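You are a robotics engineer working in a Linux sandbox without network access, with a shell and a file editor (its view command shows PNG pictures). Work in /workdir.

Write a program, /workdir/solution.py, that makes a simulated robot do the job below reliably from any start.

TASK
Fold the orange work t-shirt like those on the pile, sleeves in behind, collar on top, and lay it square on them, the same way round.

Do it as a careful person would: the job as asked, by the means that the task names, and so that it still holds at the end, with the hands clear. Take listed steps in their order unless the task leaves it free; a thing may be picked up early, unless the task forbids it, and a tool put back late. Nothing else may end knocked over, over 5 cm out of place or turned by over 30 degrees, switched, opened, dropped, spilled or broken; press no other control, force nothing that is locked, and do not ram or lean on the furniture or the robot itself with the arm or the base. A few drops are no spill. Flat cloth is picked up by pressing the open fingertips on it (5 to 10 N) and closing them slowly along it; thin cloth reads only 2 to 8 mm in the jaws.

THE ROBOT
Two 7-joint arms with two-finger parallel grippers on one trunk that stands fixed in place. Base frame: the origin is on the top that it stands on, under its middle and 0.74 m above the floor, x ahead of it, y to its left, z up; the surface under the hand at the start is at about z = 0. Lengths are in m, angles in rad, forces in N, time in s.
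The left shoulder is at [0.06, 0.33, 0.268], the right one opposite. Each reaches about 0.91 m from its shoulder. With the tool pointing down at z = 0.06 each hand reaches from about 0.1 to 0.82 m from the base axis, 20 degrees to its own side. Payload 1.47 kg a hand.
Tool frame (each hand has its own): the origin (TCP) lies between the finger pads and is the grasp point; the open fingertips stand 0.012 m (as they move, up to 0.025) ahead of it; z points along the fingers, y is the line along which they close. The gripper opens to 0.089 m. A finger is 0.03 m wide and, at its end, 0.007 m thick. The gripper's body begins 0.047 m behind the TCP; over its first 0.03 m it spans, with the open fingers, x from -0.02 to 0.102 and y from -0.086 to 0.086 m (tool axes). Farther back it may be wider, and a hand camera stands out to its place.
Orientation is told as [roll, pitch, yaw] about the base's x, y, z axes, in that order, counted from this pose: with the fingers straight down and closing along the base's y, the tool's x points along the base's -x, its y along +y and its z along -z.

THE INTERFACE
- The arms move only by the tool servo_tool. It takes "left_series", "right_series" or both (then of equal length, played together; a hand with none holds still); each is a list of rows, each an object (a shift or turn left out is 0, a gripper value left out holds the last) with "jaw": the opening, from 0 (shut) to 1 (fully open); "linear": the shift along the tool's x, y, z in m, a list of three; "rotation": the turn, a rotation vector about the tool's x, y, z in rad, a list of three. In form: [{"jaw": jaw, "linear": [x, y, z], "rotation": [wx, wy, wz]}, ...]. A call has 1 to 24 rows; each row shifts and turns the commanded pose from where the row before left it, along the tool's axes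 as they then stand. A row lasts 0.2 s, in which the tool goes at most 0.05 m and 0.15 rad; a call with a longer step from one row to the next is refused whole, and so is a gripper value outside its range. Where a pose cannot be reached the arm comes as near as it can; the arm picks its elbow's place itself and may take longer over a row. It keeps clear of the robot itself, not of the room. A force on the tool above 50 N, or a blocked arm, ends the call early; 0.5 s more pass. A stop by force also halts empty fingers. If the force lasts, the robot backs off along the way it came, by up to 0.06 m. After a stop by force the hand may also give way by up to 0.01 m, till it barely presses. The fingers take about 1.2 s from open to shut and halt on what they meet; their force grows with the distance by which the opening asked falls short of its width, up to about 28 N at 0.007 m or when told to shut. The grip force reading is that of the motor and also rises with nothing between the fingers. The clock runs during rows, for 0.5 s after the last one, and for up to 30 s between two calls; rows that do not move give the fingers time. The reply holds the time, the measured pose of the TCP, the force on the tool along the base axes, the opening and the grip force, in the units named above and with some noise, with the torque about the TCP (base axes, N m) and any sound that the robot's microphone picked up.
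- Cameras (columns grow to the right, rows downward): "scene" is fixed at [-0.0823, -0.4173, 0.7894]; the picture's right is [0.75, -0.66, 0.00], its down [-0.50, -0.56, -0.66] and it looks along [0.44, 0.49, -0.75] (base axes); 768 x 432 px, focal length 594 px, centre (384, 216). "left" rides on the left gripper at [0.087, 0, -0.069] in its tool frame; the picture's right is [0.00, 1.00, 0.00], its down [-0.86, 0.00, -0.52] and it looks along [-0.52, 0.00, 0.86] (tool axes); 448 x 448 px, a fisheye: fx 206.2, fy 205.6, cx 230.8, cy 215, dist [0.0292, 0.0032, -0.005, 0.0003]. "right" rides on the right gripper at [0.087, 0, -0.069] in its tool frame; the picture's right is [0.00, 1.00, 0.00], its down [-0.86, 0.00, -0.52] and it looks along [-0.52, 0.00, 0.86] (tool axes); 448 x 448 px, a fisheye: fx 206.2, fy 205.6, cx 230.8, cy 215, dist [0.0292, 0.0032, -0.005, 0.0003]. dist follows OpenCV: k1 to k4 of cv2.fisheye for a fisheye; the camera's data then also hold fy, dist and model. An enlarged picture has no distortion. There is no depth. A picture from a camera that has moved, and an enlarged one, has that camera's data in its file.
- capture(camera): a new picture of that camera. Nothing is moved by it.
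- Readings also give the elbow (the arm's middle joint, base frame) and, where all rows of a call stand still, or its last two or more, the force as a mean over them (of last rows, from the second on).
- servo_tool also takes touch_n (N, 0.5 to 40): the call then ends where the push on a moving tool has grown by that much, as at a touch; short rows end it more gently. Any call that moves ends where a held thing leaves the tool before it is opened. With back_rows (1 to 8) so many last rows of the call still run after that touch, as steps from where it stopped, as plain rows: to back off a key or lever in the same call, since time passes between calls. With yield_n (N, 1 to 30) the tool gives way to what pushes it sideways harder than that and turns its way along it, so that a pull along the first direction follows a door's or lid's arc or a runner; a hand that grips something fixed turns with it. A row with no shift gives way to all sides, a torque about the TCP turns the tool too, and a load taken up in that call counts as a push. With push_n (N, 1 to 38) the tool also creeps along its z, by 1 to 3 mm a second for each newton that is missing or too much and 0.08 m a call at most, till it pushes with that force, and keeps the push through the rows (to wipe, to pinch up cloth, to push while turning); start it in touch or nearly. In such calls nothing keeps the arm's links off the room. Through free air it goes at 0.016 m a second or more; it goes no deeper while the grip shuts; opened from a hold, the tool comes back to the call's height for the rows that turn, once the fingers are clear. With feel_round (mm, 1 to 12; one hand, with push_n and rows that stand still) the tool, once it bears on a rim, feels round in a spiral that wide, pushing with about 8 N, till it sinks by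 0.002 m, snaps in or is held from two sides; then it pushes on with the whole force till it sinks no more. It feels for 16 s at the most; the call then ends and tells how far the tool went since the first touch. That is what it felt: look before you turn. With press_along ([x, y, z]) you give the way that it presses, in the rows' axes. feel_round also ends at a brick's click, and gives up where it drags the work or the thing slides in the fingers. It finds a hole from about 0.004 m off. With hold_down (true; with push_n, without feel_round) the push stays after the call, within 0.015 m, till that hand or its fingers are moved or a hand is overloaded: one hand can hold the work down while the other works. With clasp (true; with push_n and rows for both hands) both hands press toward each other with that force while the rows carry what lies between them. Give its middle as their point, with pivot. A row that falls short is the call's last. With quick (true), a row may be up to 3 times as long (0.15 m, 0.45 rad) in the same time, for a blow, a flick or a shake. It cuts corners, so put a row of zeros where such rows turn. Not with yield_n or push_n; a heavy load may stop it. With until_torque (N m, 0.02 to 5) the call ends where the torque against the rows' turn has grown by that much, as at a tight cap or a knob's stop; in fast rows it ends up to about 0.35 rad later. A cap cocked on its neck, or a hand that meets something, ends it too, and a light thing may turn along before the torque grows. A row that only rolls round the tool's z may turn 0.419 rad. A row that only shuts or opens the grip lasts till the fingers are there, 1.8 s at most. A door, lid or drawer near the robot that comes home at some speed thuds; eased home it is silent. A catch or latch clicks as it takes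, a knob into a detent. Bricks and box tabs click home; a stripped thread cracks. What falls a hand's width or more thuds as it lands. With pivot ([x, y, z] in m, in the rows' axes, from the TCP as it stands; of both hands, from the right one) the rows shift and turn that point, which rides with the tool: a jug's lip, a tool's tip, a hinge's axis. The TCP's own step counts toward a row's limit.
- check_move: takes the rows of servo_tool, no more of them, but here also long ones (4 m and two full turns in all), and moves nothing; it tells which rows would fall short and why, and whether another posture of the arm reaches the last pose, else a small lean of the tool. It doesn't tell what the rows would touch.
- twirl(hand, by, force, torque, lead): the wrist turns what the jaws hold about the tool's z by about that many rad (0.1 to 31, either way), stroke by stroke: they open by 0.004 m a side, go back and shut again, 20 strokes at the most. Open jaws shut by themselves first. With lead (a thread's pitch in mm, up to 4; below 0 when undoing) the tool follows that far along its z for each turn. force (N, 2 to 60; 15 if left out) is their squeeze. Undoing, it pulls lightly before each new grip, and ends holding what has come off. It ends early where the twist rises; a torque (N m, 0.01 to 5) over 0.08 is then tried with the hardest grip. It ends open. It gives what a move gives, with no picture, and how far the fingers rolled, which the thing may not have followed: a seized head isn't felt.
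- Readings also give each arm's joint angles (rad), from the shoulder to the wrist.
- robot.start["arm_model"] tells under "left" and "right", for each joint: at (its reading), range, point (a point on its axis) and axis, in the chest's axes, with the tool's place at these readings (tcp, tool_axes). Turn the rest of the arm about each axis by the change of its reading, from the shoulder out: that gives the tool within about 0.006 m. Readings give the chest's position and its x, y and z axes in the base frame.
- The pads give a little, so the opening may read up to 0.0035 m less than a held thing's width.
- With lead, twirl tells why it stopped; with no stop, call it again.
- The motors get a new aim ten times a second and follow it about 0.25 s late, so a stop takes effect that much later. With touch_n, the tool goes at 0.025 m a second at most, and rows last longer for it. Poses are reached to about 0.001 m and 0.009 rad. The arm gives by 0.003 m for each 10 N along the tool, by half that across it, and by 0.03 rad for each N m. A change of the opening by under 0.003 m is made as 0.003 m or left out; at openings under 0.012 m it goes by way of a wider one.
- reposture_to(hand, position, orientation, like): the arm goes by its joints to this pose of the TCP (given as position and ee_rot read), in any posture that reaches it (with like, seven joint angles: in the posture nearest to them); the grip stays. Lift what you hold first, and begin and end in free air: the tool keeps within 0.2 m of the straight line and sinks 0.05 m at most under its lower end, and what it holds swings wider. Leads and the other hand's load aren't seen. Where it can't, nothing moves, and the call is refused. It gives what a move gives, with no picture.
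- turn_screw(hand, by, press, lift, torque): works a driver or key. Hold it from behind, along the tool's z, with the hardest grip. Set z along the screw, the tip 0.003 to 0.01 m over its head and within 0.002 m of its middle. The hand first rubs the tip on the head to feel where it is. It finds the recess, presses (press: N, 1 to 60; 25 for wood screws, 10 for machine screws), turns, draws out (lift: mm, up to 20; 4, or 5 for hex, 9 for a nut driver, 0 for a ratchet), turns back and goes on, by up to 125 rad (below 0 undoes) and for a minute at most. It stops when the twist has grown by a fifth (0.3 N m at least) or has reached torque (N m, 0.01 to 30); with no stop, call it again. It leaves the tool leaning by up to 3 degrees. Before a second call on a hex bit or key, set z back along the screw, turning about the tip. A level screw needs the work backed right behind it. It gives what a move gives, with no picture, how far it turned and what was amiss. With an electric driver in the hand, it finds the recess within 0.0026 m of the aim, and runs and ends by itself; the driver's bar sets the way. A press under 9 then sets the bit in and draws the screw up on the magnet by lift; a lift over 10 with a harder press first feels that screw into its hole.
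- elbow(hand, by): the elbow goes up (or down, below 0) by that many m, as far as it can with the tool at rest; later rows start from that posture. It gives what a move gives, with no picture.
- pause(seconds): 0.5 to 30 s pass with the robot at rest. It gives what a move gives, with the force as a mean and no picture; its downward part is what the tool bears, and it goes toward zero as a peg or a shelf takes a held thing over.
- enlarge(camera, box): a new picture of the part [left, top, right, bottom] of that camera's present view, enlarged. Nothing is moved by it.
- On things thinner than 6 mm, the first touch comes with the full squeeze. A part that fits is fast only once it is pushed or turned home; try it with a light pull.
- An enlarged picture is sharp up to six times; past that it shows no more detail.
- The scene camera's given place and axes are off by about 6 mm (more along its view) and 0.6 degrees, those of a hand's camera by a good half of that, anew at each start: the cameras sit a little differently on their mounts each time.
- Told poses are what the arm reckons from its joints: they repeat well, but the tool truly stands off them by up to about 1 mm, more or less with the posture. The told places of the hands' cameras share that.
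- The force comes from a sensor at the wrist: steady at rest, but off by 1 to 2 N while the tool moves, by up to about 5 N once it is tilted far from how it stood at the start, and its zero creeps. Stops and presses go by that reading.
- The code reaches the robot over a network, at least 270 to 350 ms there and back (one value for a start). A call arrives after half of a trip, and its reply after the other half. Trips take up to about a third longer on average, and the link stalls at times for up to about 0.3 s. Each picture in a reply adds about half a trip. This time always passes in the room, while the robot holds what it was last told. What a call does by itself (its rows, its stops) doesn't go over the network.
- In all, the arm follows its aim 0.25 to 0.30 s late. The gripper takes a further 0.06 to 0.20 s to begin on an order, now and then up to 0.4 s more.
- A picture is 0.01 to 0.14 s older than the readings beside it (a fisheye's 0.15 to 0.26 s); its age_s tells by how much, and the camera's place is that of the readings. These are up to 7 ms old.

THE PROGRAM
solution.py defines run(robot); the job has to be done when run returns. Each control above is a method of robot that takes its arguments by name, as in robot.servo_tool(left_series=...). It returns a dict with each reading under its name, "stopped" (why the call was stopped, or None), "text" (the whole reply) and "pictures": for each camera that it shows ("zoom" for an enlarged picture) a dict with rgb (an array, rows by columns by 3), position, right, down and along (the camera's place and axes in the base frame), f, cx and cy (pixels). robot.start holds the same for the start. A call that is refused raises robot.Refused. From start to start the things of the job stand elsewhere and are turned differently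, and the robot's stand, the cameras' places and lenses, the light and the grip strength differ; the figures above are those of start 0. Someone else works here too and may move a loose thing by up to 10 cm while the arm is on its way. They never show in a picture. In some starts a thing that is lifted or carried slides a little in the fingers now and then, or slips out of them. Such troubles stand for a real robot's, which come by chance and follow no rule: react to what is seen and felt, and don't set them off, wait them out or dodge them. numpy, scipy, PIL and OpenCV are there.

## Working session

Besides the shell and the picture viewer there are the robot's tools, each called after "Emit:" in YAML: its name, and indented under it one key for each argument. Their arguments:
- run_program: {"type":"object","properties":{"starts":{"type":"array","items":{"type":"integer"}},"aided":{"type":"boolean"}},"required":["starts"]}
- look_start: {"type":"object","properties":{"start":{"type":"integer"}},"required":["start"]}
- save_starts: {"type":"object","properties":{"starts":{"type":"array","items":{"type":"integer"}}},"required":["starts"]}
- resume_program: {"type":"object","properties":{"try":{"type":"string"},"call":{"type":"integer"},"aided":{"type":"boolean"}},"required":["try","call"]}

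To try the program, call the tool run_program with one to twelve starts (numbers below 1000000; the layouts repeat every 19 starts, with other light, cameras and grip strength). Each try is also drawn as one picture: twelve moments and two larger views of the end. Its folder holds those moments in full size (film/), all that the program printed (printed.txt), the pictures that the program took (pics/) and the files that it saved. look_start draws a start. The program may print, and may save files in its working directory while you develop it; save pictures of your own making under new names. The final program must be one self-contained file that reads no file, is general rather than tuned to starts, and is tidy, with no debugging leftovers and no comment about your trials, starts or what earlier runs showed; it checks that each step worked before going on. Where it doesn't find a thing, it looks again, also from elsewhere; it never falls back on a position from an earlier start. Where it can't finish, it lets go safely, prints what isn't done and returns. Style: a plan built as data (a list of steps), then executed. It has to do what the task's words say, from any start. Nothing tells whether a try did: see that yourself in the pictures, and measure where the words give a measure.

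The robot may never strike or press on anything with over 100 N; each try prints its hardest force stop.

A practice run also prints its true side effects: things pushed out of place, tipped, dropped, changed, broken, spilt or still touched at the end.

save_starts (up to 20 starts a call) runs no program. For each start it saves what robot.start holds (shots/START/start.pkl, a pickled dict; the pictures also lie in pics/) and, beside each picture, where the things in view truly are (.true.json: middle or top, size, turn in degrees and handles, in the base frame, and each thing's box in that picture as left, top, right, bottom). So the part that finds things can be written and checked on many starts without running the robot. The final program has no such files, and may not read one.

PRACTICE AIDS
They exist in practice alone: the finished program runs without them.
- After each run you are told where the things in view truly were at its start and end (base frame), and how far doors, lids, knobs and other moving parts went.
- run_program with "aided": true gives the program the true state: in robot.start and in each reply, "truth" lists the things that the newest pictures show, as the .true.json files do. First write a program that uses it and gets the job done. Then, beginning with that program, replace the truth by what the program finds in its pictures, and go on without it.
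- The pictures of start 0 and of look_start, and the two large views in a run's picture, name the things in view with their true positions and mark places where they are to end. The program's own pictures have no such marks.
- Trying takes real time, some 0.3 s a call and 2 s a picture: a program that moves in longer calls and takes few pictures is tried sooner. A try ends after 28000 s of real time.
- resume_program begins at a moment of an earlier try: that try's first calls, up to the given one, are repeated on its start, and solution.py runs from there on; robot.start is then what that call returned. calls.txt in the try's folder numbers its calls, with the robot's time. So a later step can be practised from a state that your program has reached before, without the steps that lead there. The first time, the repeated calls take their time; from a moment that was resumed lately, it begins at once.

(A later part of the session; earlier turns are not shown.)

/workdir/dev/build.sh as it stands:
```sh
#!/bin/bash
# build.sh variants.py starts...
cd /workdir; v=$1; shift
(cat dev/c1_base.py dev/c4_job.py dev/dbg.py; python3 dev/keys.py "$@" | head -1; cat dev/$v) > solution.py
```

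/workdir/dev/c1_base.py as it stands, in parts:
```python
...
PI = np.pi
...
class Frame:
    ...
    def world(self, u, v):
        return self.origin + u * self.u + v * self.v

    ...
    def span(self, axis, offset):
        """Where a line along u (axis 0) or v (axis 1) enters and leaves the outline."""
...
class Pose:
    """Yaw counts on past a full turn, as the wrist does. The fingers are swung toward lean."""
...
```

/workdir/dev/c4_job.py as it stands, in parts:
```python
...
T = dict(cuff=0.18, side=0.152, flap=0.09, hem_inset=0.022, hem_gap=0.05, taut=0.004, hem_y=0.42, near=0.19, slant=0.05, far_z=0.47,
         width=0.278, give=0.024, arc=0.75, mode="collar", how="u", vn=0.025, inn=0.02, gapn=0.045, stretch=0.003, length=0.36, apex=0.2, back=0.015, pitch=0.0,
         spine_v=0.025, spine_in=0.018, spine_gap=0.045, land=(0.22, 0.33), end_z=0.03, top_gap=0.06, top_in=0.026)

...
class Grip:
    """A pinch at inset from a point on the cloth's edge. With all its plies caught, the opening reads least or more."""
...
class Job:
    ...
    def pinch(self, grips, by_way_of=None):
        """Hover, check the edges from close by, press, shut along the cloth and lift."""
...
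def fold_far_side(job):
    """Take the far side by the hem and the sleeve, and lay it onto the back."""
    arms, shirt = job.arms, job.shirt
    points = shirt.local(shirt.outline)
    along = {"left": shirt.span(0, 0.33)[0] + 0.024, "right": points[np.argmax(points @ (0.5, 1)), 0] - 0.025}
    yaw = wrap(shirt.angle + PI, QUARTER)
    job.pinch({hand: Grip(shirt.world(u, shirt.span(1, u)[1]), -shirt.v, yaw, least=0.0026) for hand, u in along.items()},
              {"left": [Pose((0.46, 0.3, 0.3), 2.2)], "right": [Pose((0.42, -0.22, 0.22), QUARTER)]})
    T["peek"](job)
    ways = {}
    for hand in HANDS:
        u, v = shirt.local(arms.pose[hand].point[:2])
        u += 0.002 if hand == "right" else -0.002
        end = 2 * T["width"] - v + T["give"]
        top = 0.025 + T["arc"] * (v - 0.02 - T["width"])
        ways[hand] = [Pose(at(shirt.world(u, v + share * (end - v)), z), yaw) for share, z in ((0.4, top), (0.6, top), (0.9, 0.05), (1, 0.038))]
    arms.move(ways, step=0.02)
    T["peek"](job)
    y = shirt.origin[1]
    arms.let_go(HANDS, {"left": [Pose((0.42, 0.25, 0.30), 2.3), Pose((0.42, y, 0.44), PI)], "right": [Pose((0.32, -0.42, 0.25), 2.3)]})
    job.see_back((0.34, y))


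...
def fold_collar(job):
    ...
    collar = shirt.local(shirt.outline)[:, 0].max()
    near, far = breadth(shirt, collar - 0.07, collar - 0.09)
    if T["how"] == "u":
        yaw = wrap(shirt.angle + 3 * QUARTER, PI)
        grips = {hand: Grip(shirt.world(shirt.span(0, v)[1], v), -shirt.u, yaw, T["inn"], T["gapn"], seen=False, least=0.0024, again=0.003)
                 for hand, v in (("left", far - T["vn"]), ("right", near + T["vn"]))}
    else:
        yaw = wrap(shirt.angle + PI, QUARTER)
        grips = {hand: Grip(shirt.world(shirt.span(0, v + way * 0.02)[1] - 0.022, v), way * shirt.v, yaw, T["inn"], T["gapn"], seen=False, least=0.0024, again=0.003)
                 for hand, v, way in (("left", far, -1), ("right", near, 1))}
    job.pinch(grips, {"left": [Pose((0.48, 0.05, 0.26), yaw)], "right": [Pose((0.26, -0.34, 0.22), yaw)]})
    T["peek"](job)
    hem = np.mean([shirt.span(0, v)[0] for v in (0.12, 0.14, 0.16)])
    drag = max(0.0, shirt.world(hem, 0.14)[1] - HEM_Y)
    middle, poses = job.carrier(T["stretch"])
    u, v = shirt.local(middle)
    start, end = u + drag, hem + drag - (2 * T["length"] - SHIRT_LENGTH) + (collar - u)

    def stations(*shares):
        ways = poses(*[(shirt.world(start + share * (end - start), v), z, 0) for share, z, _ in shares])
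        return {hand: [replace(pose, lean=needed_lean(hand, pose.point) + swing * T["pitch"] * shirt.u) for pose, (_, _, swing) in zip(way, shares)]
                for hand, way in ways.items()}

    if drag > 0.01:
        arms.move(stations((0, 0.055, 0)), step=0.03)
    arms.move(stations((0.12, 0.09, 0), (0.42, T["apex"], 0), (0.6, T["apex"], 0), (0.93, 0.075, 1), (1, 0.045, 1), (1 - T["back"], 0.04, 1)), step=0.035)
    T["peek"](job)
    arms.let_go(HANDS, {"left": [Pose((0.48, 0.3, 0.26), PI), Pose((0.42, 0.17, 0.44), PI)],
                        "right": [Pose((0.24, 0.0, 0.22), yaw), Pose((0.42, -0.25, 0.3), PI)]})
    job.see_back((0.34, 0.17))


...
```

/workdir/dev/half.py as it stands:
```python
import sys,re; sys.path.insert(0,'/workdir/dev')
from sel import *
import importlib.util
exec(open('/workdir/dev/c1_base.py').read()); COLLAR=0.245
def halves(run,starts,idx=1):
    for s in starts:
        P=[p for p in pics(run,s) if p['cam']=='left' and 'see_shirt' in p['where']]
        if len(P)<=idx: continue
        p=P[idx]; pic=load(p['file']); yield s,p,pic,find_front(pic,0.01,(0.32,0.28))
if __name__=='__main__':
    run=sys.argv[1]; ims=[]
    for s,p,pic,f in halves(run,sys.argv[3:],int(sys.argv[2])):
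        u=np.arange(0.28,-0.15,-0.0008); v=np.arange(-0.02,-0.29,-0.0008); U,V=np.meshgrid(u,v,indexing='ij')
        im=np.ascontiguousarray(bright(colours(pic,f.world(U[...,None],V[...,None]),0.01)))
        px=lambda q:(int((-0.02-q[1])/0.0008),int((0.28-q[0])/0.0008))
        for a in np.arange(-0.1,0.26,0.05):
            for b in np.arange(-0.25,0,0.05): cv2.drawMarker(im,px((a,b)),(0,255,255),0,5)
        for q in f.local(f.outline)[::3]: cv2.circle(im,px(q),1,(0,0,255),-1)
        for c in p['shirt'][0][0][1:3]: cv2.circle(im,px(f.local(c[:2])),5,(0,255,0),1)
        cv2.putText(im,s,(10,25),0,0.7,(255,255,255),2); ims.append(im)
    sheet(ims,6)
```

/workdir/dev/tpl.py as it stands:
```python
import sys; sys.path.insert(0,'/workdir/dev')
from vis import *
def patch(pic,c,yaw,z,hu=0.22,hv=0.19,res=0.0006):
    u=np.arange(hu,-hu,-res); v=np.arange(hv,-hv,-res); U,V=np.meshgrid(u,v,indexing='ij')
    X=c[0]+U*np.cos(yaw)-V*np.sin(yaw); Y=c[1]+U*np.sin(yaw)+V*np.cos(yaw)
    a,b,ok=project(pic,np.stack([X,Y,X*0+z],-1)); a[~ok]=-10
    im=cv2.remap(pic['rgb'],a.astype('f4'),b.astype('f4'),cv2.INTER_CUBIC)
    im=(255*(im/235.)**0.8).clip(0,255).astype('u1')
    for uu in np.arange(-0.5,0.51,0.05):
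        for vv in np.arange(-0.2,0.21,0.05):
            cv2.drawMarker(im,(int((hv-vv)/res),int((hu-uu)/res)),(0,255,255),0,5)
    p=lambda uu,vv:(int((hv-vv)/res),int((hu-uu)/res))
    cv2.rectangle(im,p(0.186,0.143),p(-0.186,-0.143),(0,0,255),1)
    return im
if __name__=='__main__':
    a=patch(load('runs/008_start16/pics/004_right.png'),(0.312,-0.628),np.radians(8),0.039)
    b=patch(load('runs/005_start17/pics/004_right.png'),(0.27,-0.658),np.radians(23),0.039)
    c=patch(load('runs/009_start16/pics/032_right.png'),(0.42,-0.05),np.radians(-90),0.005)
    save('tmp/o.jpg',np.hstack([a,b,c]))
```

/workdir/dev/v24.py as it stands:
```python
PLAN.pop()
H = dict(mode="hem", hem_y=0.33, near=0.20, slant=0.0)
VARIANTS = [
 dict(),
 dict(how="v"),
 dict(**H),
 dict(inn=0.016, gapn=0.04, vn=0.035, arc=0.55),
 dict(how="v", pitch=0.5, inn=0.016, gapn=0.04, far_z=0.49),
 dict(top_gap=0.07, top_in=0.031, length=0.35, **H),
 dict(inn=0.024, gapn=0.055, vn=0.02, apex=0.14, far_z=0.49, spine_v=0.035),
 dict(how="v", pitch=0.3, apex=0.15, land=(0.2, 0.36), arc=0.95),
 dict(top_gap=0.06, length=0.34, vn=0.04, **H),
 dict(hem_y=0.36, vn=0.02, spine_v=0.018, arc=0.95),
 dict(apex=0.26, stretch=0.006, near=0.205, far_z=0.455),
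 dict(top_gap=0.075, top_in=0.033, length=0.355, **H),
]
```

View /workdir/tmp/o.jpg

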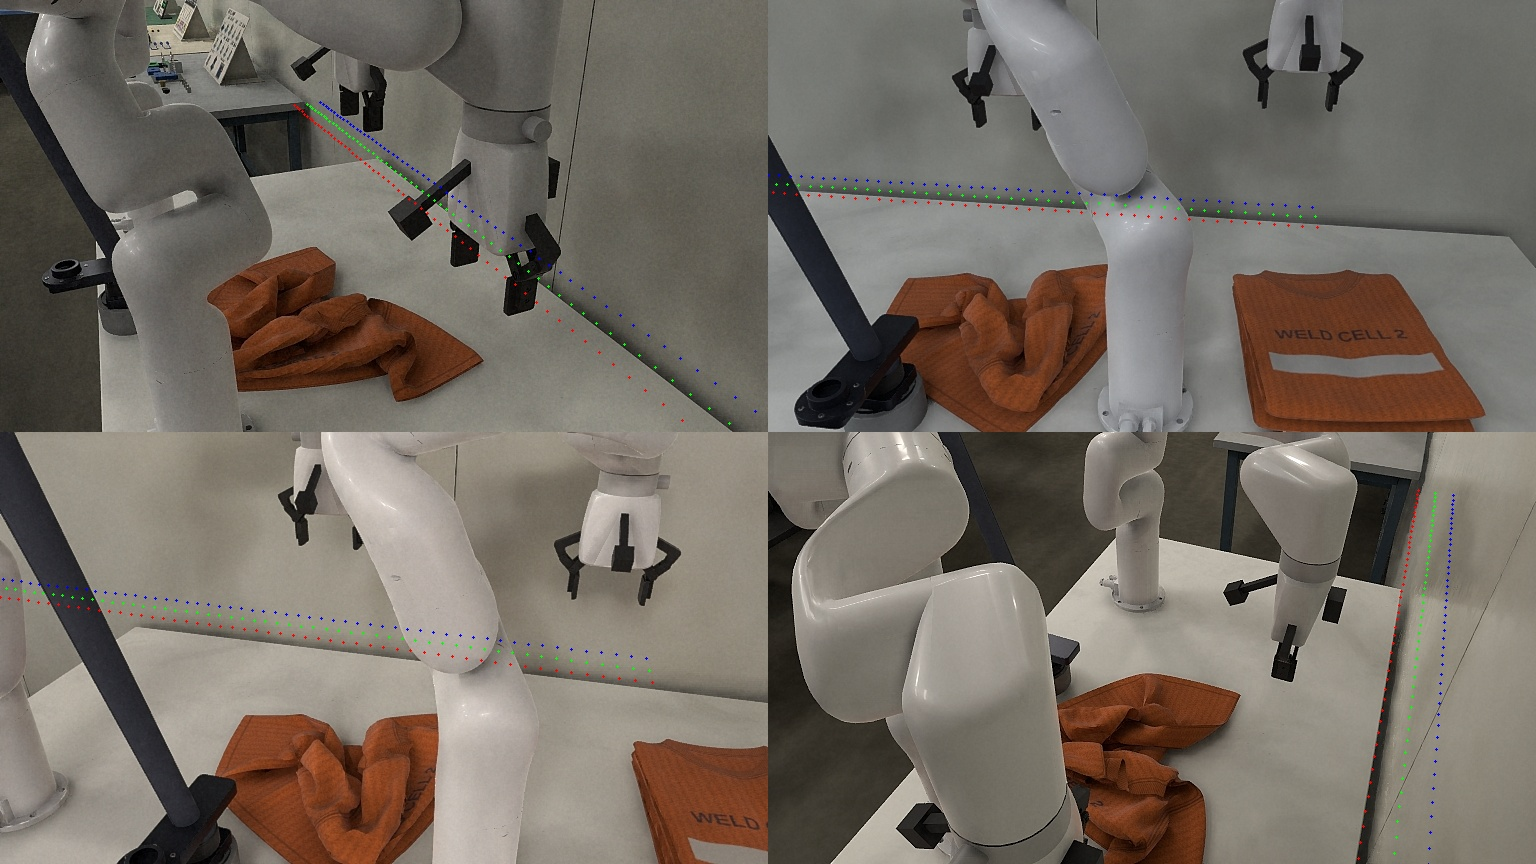

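```bash
cd /workdir && python3 - <<'EOF'
s=open('dev/c4_job.py').read()
s=s.replace('''    job.pinch({hand: Grip(shirt.world(u, shirt.span(1, u)[1]), -shirt.v, yaw, least=0.0026) for hand, u in along.items()},''',
'''    edges = {hand: shirt.world(u, shirt.span(1, u)[1]) for hand, u in along.items()}
    job.pinch({hand: Grip(edge, -shirt.v, yaw, max(0.016, edge[0] - 0.575), least=0.0026) for hand, edge in edges.items()},''')
s=s.replace('''way * shirt.v, yaw, T["inn"]''','''way * shirt.v, yaw + PI * (way > 0), T["inn"]''')
s=s.replace('''"right": [Pose((0.26, -0.34, 0.22), yaw)]})
    T["peek"](job)
    hem =''','''"right": [Pose((0.26, -0.34, 0.22), grips["right"].yaw)]})
    T["peek"](job)
    hem =''')
s=s.replace('"right": [Pose((0.24, 0.0, 0.22), yaw), Pose((0.42, -0.25, 0.3), PI)]})','"right": [Pose((0.24, 0.0, 0.22), grips["right"].yaw), Pose((0.42, -0.25, 0.3), PI)]})')
s=s.replace('land=(0.22, 0.33)','land=(0.21, 0.33)')
open('dev/c4_job.py','w').write(s)
s=open('dev/v24.py').read()
s=s.replace('near=0.20, slant=0.0','near=0.195, slant=0.03')
open('dev/v24.py','w').write(s)
EOF
dev/build.sh v24.py 4 5 8 10 11 13 7 18 2 9 3 17 && timeout 550 python3 dev/mock5.py 1 2 2>&1 | cut -c1-150
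```

```text
variant 1 {'how': 'v'}
calls 54 time 179.80000000000007
  REACH (17, 'turn_over', 'left') 1 ([0.61, 0.4, 0.47], (0.0), (0.648), (-1.7), (0.47))
  REACH (20, 'pinch/fold_far_side', 'left') 3 ([0.57, 0.38, 0.14], (0.0), (0.659), (-1.7), (0.41))
  REACH (20, 'pinch/fold_far_side', 'right') 3 ([0.58, -0.15, 0.14], (0.0), (0.661), (2.0), (0.41))
  REACH (21, 'press_and_shut/pinch/fold_far_side', 'left') 5 ([0.57, 0.38, 0.02], (0.0), (0.659), (-1.8), (0.41))
  REACH (21, 'press_and_shut/pinch/fold_far_side', 'right') 5 ([0.58, -0.15, 0.06], (0.0), (0.661), (2.0), (0.41))
  REACH (22, 'press_and_shut/pinch/fold_far_side', 'left') 8 ([0.57, 0.38, 0.02], (0.0), (0.659), (-1.8), (0.41))
  REACH (22, 'press_and_shut/pinch/fold_far_side', 'right') 8 ([0.58, -0.15, 0.02], (0.0), (0.661), (2.0), (0.41))
  REACH (26, 'pinch/fold_collar/fold_in_half', 'left') 4 ([0.44, -0.18, 0.16], (0.0), (0.526), (-0.5), (0.08))
  REACH (26, 'pinch/fold_collar/fold_in_half', 'right') 4 ([0.2, -0.23, 0.15], (0.0), (0.291), (-0.5), (0.08))
  REACH (27, 'press_and_shut/pinch/fold_collar/fold_in_half', 'left') 5 ([0.43, -0.22, 0.06], (0.0), (0.519), (-0.4), (0.07))
  REACH (27, 'press_and_shut/pinch/fold_collar/fold_in_half', 'right') 5 ([0.19, -0.21, 0.06], (0.0), (0.28), (-0.4), (0.07))
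  REACH (28, 'press_and_shut/pinch/fold_collar/fold_in_half', 'left') 8 ([0.43, -0.22, 0.02], (0.0), (0.519), (-0.4), (0.07))
  REACH (28, 'press_and_shut/pinch/fold_collar/fold_in_half', 'right') 8 ([0.19, -0.21, 0.02], (0.0), (0.28), (-0.4), (0.07))
  REACH (29, 'fold_collar/fold_in_half', 'left') 4 ([0.43, -0.25, 0.05], (0.0), (0.517), (-0.4), (0.06))
  REACH (29, 'fold_collar/fold_in_half', 'right') 4 ([0.19, -0.32, 0.06], (0.0), (0.29), (-1.1), (0.06))
  REACH (30, 'fold_collar/fold_in_half', 'left') 13 ([0.45, 0.03, 0.2], (0.0), (0.535), (-0.9), (0.07))
  REACH (30, 'fold_collar/fold_in_half', 'right') 13 ([0.19, -0.3, 0.07], (0.0), (0.288), (-0.9), (0.06))
  REACH (31, 'fold_collar/fold_in_half', 'left') 12 ([0.46, 0.32, 0.05], (0.0), (0.55), (-1.5), (0.07))
  REACH (31, 'fold_collar/fold_in_half', 'right') 12 ([0.22, 0.34, 0.05], (0.0), (0.304), (-0.2), (0.07))
  REACH (32, 'let_go/fold_collar/fold_in_half', 'left') 8 ([0.46, 0.31, 0.15], (0.0), (0.551), (-1.5), (0.07))
  REACH (32, 'let_go/fold_collar/fold_in_half', 'right') 8 ([0.23, 0.22, 0.17], (0.0), (0.311), (-0.3), (0.1))
  REACH (48, 'fold_onto_pile', 'left') 6 ([0.39, 0.01, 0.45], (0.0), (0.466), (-0.3), (0.09))
  REACH (48, 'fold_onto_pile', 'right') 6 ([0.48, 0.04, 0.45], (0.0), (0.586), (1.0), (0.1))
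  REACH (49, 'fold_onto_pile', 'right') 1 ([0.59, -0.29, 0.37], (0.0), (0.649), (1.7), (0.14))
variant 2 {'mode': 'hem', 'hem_y': 0.33, 'near': 0.195, 'slant': 0.03}
calls 55 time 184.75
  REACH (20, 'pinch/fold_far_side', 'left') 3 ([0.57, 0.29, 0.09], (0.0), (0.658), (-1.6), (0.41))
  REACH (20, 'pinch/fold_far_side', 'right') 3 ([0.58, -0.24, 0.14], (0.0), (0.661), (1.8), (0.41))
  REACH (21, 'press_and_shut/pinch/fold_far_side', 'left') 5 ([0.57, 0.29, 0.06], (0.0), (0.658), (-1.6), (0.41))
  REACH (21, 'press_and_shut/pinch/fold_far_side', 'right') 5 ([0.58, -0.24, 0.06], (0.0), (0.661), (1.9), (0.41))
  REACH (22, 'press_and_shut/pinch/fold_far_side', 'left') 8 ([0.57, 0.29, 0.02], (0.0), (0.658), (-1.6), (0.41))
  REACH (22, 'press_and_shut/pinch/fold_far_side', 'right') 8 ([0.58, -0.24, 0.02], (0.0), (0.661), (1.9), (0.41))
  REACH (29, 'let_go/fold_hem/fold_in_half', 'left') 2 ([0.46, -0.2, 0.18], (0.0), (0.581), (1.1), (0.09))
  REACH (29, 'let_go/fold_hem/fold_in_half', 'right') 2 ([0.23, -0.31, 0.18], (0.0), (0.366), (0.2), (0.09))
  REACH (49, 'fold_onto_pile', 'left') 9 ([0.26, 0.12, 0.45], (0.0), (0.381), (0.3), (0.1))
  REACH (49, 'fold_onto_pile', 'right') 9 ([0.46, 0.08, 0.45], (0.0), (0.562), (1.0), (0.1))
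```

Emit:
run_program:
  starts: [4,5,8,10,11,13,7,18,2,9,3,17]
  aided: true

```text
start 4: the program ran to its end; ended at 229 s after 92 calls; force stops 0; side effects: shirt pile was pushed out of place; picture: runs/024_start4/film.png
truly, at the start (base frame, m): orange work t-shirt middle [0.234, -0.158, 0.017], its own corners (two of the hem, then the upper outer ends) [[0.352, 0.109, 0.002], [0.011, -0.198, 0.002], [0.466, -0.305, 0.002], [0.227, -0.079, 0.07]], the middle of its top edge [0.284, -0.196, 0.04], 35% lying open; folded orange t-shirt middle [0.304, -0.689, 0.029], turned -82.0 degrees; folded orange t-shirt middle [0.307, -0.677, 0.009], turned -84.0 degrees
truly, at the end (base frame, m): orange work t-shirt middle [0.395, -0.173, 0.049], its own corners (two of the hem, then the upper outer ends) [[0.511, -0.1, 0.048], [0.522, -0.246, 0.049], [0.508, -0.277, 0.048], [0.482, -0.177, 0.051]], the middle of its top edge [0.569, -0.149, 0.018], 31% lying open; folded orange t-shirt middle [0.376, -0.173, 0.029], turned -86.0 degrees; folded orange t-shirt middle [0.379, -0.168, 0.009], turned -87.0 degrees
variant 0 {}

start 5: the program ran to its end; ended at 131 s after 48 calls; force stops 0; side effects: shirt is still touched; picture: runs/024_start5/film.png
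truly, at the start (base frame, m): orange work t-shirt middle [0.246, -0.171, 0.017], its own corners (two of the hem, then the upper outer ends) [[0.383, 0.087, 0.002], [0.02, -0.194, 0.002], [0.466, -0.334, 0.002], [0.245, -0.091, 0.07]], the middle of its top edge [0.293, -0.212, 0.04], 35% lying open; folded orange t-shirt middle [0.307, -0.7, 0.029], turned -91.0 degrees; folded orange t-shirt middle [0.312, -0.698, 0.009], turned -94.0 degrees
truly, at the end (base frame, m): orange work t-shirt middle [0.335, 0.193, 0.019], its own corners (two of the hem, then the upper outer ends) [[0.273, 0.304, 0.016], [0.41, 0.286, 0.011], [0.457, 0.23, 0.025], [0.351, 0.271, 0.005]], the middle of its top edge [0.349, 0.218, 0.065], 25% lying open
variant 1 {'how': 'v'}
Not done: fold it in half (stopped in row 22 (left hand): the arm was blocked (arm near the other arm); the commanded pose is now the measured one)

start 8: the program ran to its end; ended at 223 s after 85 calls; force stops 0; side effects: shirt pile was pushed out of place; shirt is still touched; picture: runs/024_start8/film.png
truly, at the start (base frame, m): orange work t-shirt middle [0.237, -0.145, 0.017], its own corners (two of the hem, then the upper outer ends) [[0.363, 0.118, 0.002], [0.013, -0.178, 0.002], [0.464, -0.298, 0.002], [0.233, -0.065, 0.07]], the middle of its top edge [0.286, -0.184, 0.04], 35% lying open
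truly, at the end (base frame, m): orange work t-shirt middle [0.332, 0.172, 0.11], its own corners (two of the hem, then the upper outer ends) [[0.263, 0.128, 0.239], [0.448, 0.118, 0.238], [0.395, 0.137, 0.127], [0.384, 0.134, 0.144]], the middle of its top edge [0.331, 0.117, 0.225], 13% lying open; folded orange t-shirt middle [0.372, -0.171, 0.029], turned -86.0 degrees; folded orange t-shirt middle [0.375, -0.166, 0.009], turned -87.0 degrees
variant 2 {'mode': 'hem', 'hem_y': 0.33, 'near': 0.195, 'slant': 0.03}
Not done: fold the sides in, onto the pile (the left hand did not get there)

start 10: the program ran to its end; ended at 125 s after 43 calls; force stops 0; side effects: shirt is still touched; picture: runs/024_start10/film.png
truly, at the start (base frame, m): orange work t-shirt middle [0.233, -0.147, 0.017], its own corners (two of the hem, then the upper outer ends) [[0.355, 0.118, 0.002], [0.009, -0.183, 0.002], [0.462, -0.297, 0.002], [0.228, -0.067, 0.07]], the middle of its top edge [0.283, -0.185, 0.04], 35% lying open; folded orange t-shirt middle [0.166, -0.571, 0.029], turned -92.0 degrees; folded orange t-shirt middle [0.171, -0.57, 0.009], turned -95.0 degrees
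truly, at the end (base frame, m): orange work t-shirt middle [0.332, 0.048, 0.007], its own corners (two of the hem, then the upper outer ends) [[0.3, 0.411, 0.017], [0.444, 0.412, 0.027], [0.429, -0.129, 0.014], [0.367, -0.14, 0.01]], the middle of its top edge [0.313, -0.258, 0.002], 55% lying open; folded orange t-shirt middle [0.171, -0.57, 0.009], turned -95.0 degrees; folded orange t-shirt middle [0.166, -0.571, 0.029], turned -92.0 degrees
variant 3 {'inn': 0.016, 'gapn': 0.04, 'vn': 0.035, 'arc': 0.55}
Not done: fold it in half (stopped in row 8 (right hand): the held thing left the tool; the commanded pose is now the measured one)

start 11: the program ran to its end; ended at 126 s after 48 calls; force stops 0; side effects: shirt is still touched; picture: runs/024_start11/film.png
truly, at the start (base frame, m): orange work t-shirt middle [0.217, -0.156, 0.017], its own corners (two of the hem, then the upper outer ends) [[0.43, 0.044, 0.002], [-0.003, -0.107, 0.002], [0.374, -0.381, 0.002], [0.242, -0.08, 0.07]], the middle of its top edge [0.249, -0.21, 0.04], 35% lying open; folded orange t-shirt middle [0.184, -0.664, 0.029], turned -97.0 degrees; folded orange t-shirt middle [0.188, -0.664, 0.009], turned -100.0 degrees
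truly, at the end (base frame, m): orange work t-shirt middle [0.342, 0.166, 0.019], its own corners (two of the hem, then the upper outer ends) [[0.273, 0.31, 0.02], [0.464, 0.305, 0.018], [0.474, 0.198, 0.017], [0.364, 0.238, 0.005]], the middle of its top edge [0.336, 0.202, 0.088], 27% lying open
variant 4 {'how': 'v', 'pitch': 0.5, 'inn': 0.016, 'gapn': 0.04, 'far_z': 0.49}
Not done: fold it in half (stopped in row 21 (left hand): the arm was blocked (arm near the other arm); the commanded pose is now the measured one)

start 13: the program ran to its end; ended at 259 s after 101 calls; force stops 0; side effects: shirt pile was pushed out of place; picture: runs/024_start13/film.png
truly, at the start (base frame, m): orange work t-shirt middle [0.231, -0.15, 0.017], its own corners (two of the hem, then the upper outer ends) [[0.35, 0.117, 0.002], [0.008, -0.188, 0.002], [0.462, -0.298, 0.002], [0.225, -0.07, 0.07]], the middle of its top edge [0.281, -0.187, 0.04], 35% lying open; folded orange t-shirt middle [0.298, -0.676, 0.029], turned -108.0 degrees; folded orange t-shirt middle [0.301, -0.664, 0.009], turned -111.0 degrees
truly, at the end (base frame, m): orange work t-shirt middle [0.353, -0.175, 0.051], its own corners (two of the hem, then the upper outer ends) [[0.539, -0.094, 0.057], [0.512, -0.239, 0.07], [0.376, -0.272, 0.062], [0.359, -0.193, 0.045]], the middle of its top edge [0.446, -0.184, 0.065], 29% lying open; folded orange t-shirt middle [0.376, -0.172, 0.029], turned -86.0 degrees; folded orange t-shirt middle [0.378, -0.167, 0.009], turned -87.0 degrees
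variant 5 {'top_gap': 0.07, 'top_in': 0.031, 'length': 0.35, 'mode': 'hem', 'hem_y': 0.33, 'near': 0.195, 'slant': 0.03}

start 7: the program ran to its end; ended at 235 s after 91 calls; force stops 0; side effects: shirt pile was pushed out of place; picture: runs/024_start7/film.png
truly, at the start (base frame, m): orange work t-shirt middle [0.192, -0.135, 0.017], its own corners (two of the hem, then the upper outer ends) [[0.311, 0.132, 0.002], [-0.031, -0.174, 0.002], [0.423, -0.282, 0.002], [0.186, -0.055, 0.07]], the middle of its top edge [0.242, -0.172, 0.04], 35% lying open; folded orange t-shirt middle [0.229, -0.594, 0.029], turned -82.0 degrees; folded orange t-shirt middle [0.231, -0.582, 0.009], turned -85.0 degrees
truly, at the end (base frame, m): orange work t-shirt middle [0.376, -0.174, 0.049], its own corners (two of the hem, then the upper outer ends) [[0.486, -0.087, 0.047], [0.498, -0.242, 0.049], [0.493, -0.26, 0.05], [0.47, -0.156, 0.045]], the middle of its top edge [0.553, -0.157, 0.016], 32% lying open; folded orange t-shirt middle [0.361, -0.171, 0.029], turned -85.0 degrees; folded orange t-shirt middle [0.366, -0.166, 0.009], turned -87.0 degrees
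variant 6 {'inn': 0.024, 'gapn': 0.055, 'vn': 0.02, 'apex': 0.14, 'far_z': 0.49, 'spine_v': 0.035}

start 18: the program ran to its end; ended at 127 s after 48 calls; force stops 0; side effects: shirt is still touched; picture: runs/024_start18/film.png
truly, at the start (base frame, m): orange work t-shirt middle [0.218, -0.139, 0.017], its own corners (two of the hem, then the upper outer ends) [[0.374, 0.108, 0.002], [-0.008, -0.146, 0.002], [0.426, -0.318, 0.002], [0.223, -0.06, 0.07]], the middle of its top edge [0.262, -0.183, 0.04], 35% lying open; folded orange t-shirt middle [0.204, -0.596, 0.029], turned -92.0 degrees; folded orange t-shirt middle [0.21, -0.596, 0.009], turned -95.0 degrees
truly, at the end (base frame, m): orange work t-shirt middle [0.334, 0.188, 0.014], its own corners (two of the hem, then the upper outer ends) [[0.262, 0.311, 0.008], [0.403, 0.298, 0.006], [0.446, 0.23, 0.01], [0.375, 0.264, 0.01]], the middle of its top edge [0.335, 0.251, 0.045], 26% lying open
variant 7 {'how': 'v', 'pitch': 0.3, 'apex': 0.15, 'land': (0.2, 0.36), 'arc': 0.95}
Not done: fold it in half (the right hand did not get there)

start 2: the program ran to its end; ended at 273 s after 104 calls; force stops 0; side effects: shirt pile was pushed out of place; picture: runs/024_start2/film.png
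truly, at the start (base frame, m): orange work t-shirt middle [0.257, -0.159, 0.017], its own corners (two of the hem, then the upper outer ends) [[0.384, 0.104, 0.002], [0.033, -0.191, 0.002], [0.483, -0.314, 0.002], [0.253, -0.079, 0.07]], the middle of its top edge [0.306, -0.198, 0.04], 35% lying open; folded orange t-shirt middle [0.212, -0.626, 0.029], turned -95.0 degrees; folded orange t-shirt middle [0.217, -0.629, 0.009], turned -98.0 degrees
truly, at the end (base frame, m): orange work t-shirt middle [0.324, -0.196, 0.059], its own corners (two of the hem, then the upper outer ends) [[0.43, -0.067, 0.057], [0.478, -0.307, 0.054], [0.315, -0.264, 0.056], [0.369, -0.133, 0.04]], the middle of its top edge [0.35, -0.32, 0.082], 27% lying open; folded orange t-shirt middle [0.37, -0.172, 0.029], turned -86.0 degrees
variant 8 {'top_gap': 0.06, 'length': 0.34, 'vn': 0.04, 'mode': 'hem', 'hem_y': 0.33, 'near': 0.195, 'slant': 0.03}
Not done: fold the sides in, onto the pile (the pile was not found)

start 9: the program ran to its end; ended at 133 s after 48 calls; force stops 0; side effects: shirt is still touched; picture: runs/024_start9/film.png
truly, at the start (base frame, m): orange work t-shirt middle [0.23, -0.151, 0.017], its own corners (two of the hem, then the upper outer ends) [[0.351, 0.115, 0.002], [0.007, -0.188, 0.002], [0.46, -0.3, 0.002], [0.224, -0.071, 0.07]], the middle of its top edge [0.28, -0.189, 0.04], 35% lying open; folded orange t-shirt middle [0.264, -0.691, 0.029], turned -84.0 degrees; folded orange t-shirt middle [0.267, -0.681, 0.009], turned -86.0 degrees
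truly, at the end (base frame, m): orange work t-shirt middle [0.332, 0.146, 0.015], its own corners (two of the hem, then the upper outer ends) [[0.264, 0.285, 0.007], [0.38, 0.277, 0.017], [0.476, 0.142, 0.015], [0.361, 0.188, 0.005]], the middle of its top edge [0.334, 0.256, 0.059], 26% lying open
variant 9 {'hem_y': 0.36, 'vn': 0.02, 'spine_v': 0.018, 'arc': 0.95}
Not done: fold it in half (stopped in row 11 (left hand): the arm was blocked (arm near the other arm); the commanded pose is now the measured one)

start 3: the program ran to its end; ended at 230 s after 93 calls; force stops 0; side effects: shirt pile was pushed out of place; picture: runs/024_start3/film.png
truly, at the start (base frame, m): orange work t-shirt middle [0.227, -0.158, 0.017], its own corners (two of the hem, then the upper outer ends) [[0.46, 0.019, 0.002], [0.013, -0.084, 0.002], [0.359, -0.398, 0.002], [0.26, -0.085, 0.07]], the middle of its top edge [0.253, -0.215, 0.04], 35% lying open; folded orange t-shirt middle [0.208, -0.585, 0.029], turned -95.0 degrees; folded orange t-shirt middle [0.213, -0.588, 0.009], turned -97.0 degrees
truly, at the end (base frame, m): orange work t-shirt middle [0.371, -0.177, 0.05], its own corners (two of the hem, then the upper outer ends) [[0.505, -0.115, 0.057], [0.509, -0.267, 0.05], [0.474, -0.25, 0.045], [0.412, -0.043, 0.049]], the middle of its top edge [0.545, -0.156, 0.04], 31% lying open; folded orange t-shirt middle [0.365, -0.174, 0.029], turned -86.0 degrees; folded orange t-shirt middle [0.369, -0.168, 0.009], turned -87.0 degrees
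variant 10 {'apex': 0.26, 'stretch': 0.006, 'near': 0.205, 'far_z': 0.455}

start 17: the program ran to its end; ended at 252 s after 97 calls; force stops 0; side effects: shirt pile was pushed out of place; picture: runs/024_start17/film.png
truly, at the start (base frame, m): orange work t-shirt middle [0.234, -0.155, 0.017], its own corners (two of the hem, then the upper outer ends) [[0.426, 0.065, 0.002], [0.009, -0.126, 0.002], [0.411, -0.364, 0.002], [0.251, -0.077, 0.07]], the middle of its top edge [0.27, -0.205, 0.04], 35% lying open; folded orange t-shirt middle [0.27, -0.658, 0.029], turned -67.0 degrees; folded orange t-shirt middle [0.269, -0.66, 0.009], turned -70.0 degrees
truly, at the end (base frame, m): orange work t-shirt middle [0.355, -0.174, 0.052], its own corners (two of the hem, then the upper outer ends) [[0.479, -0.086, 0.087], [0.48, -0.262, 0.07], [0.361, -0.254, 0.048], [0.359, -0.201, 0.05]], the middle of its top edge [0.444, -0.182, 0.054], 28% lying open; folded orange t-shirt middle [0.376, -0.173, 0.029], turned -86.0 degrees; folded orange t-shirt middle [0.378, -0.168, 0.009], turned -88.0 degrees
variant 11 {'top_gap': 0.075, 'top_in': 0.033, 'length': 0.355, 'mode': 'hem', 'hem_y': 0.33, 'near': 0.195, 'slant': 0.03}
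```

```bash
cd /workdir && S="4 5 8 10 11 13 7 18 2 9 3 17"; python3 dev/sel.py top:0.1,0.68,-0.42,0.5,0.0019 024 4 left see_back 0 $S && cp tmp/o.jpg tmp/o1.jpg && python3 dev/sel.py top:0.1,0.68,-0.42,0.5,0.0019 024 4 left see_back 1 $S && cp tmp/o.jpg tmp/o2.jpg; python3 dev/sel.py top:0.1,0.6,-0.42,0.45,0.0017 024 4 left see_back 2,3 4 7 3 8 13 2 17 && cp tmp/o.jpg tmp/o3.jpg;  python3 dev/view.py stacks 024
```

```text
(no output)
```

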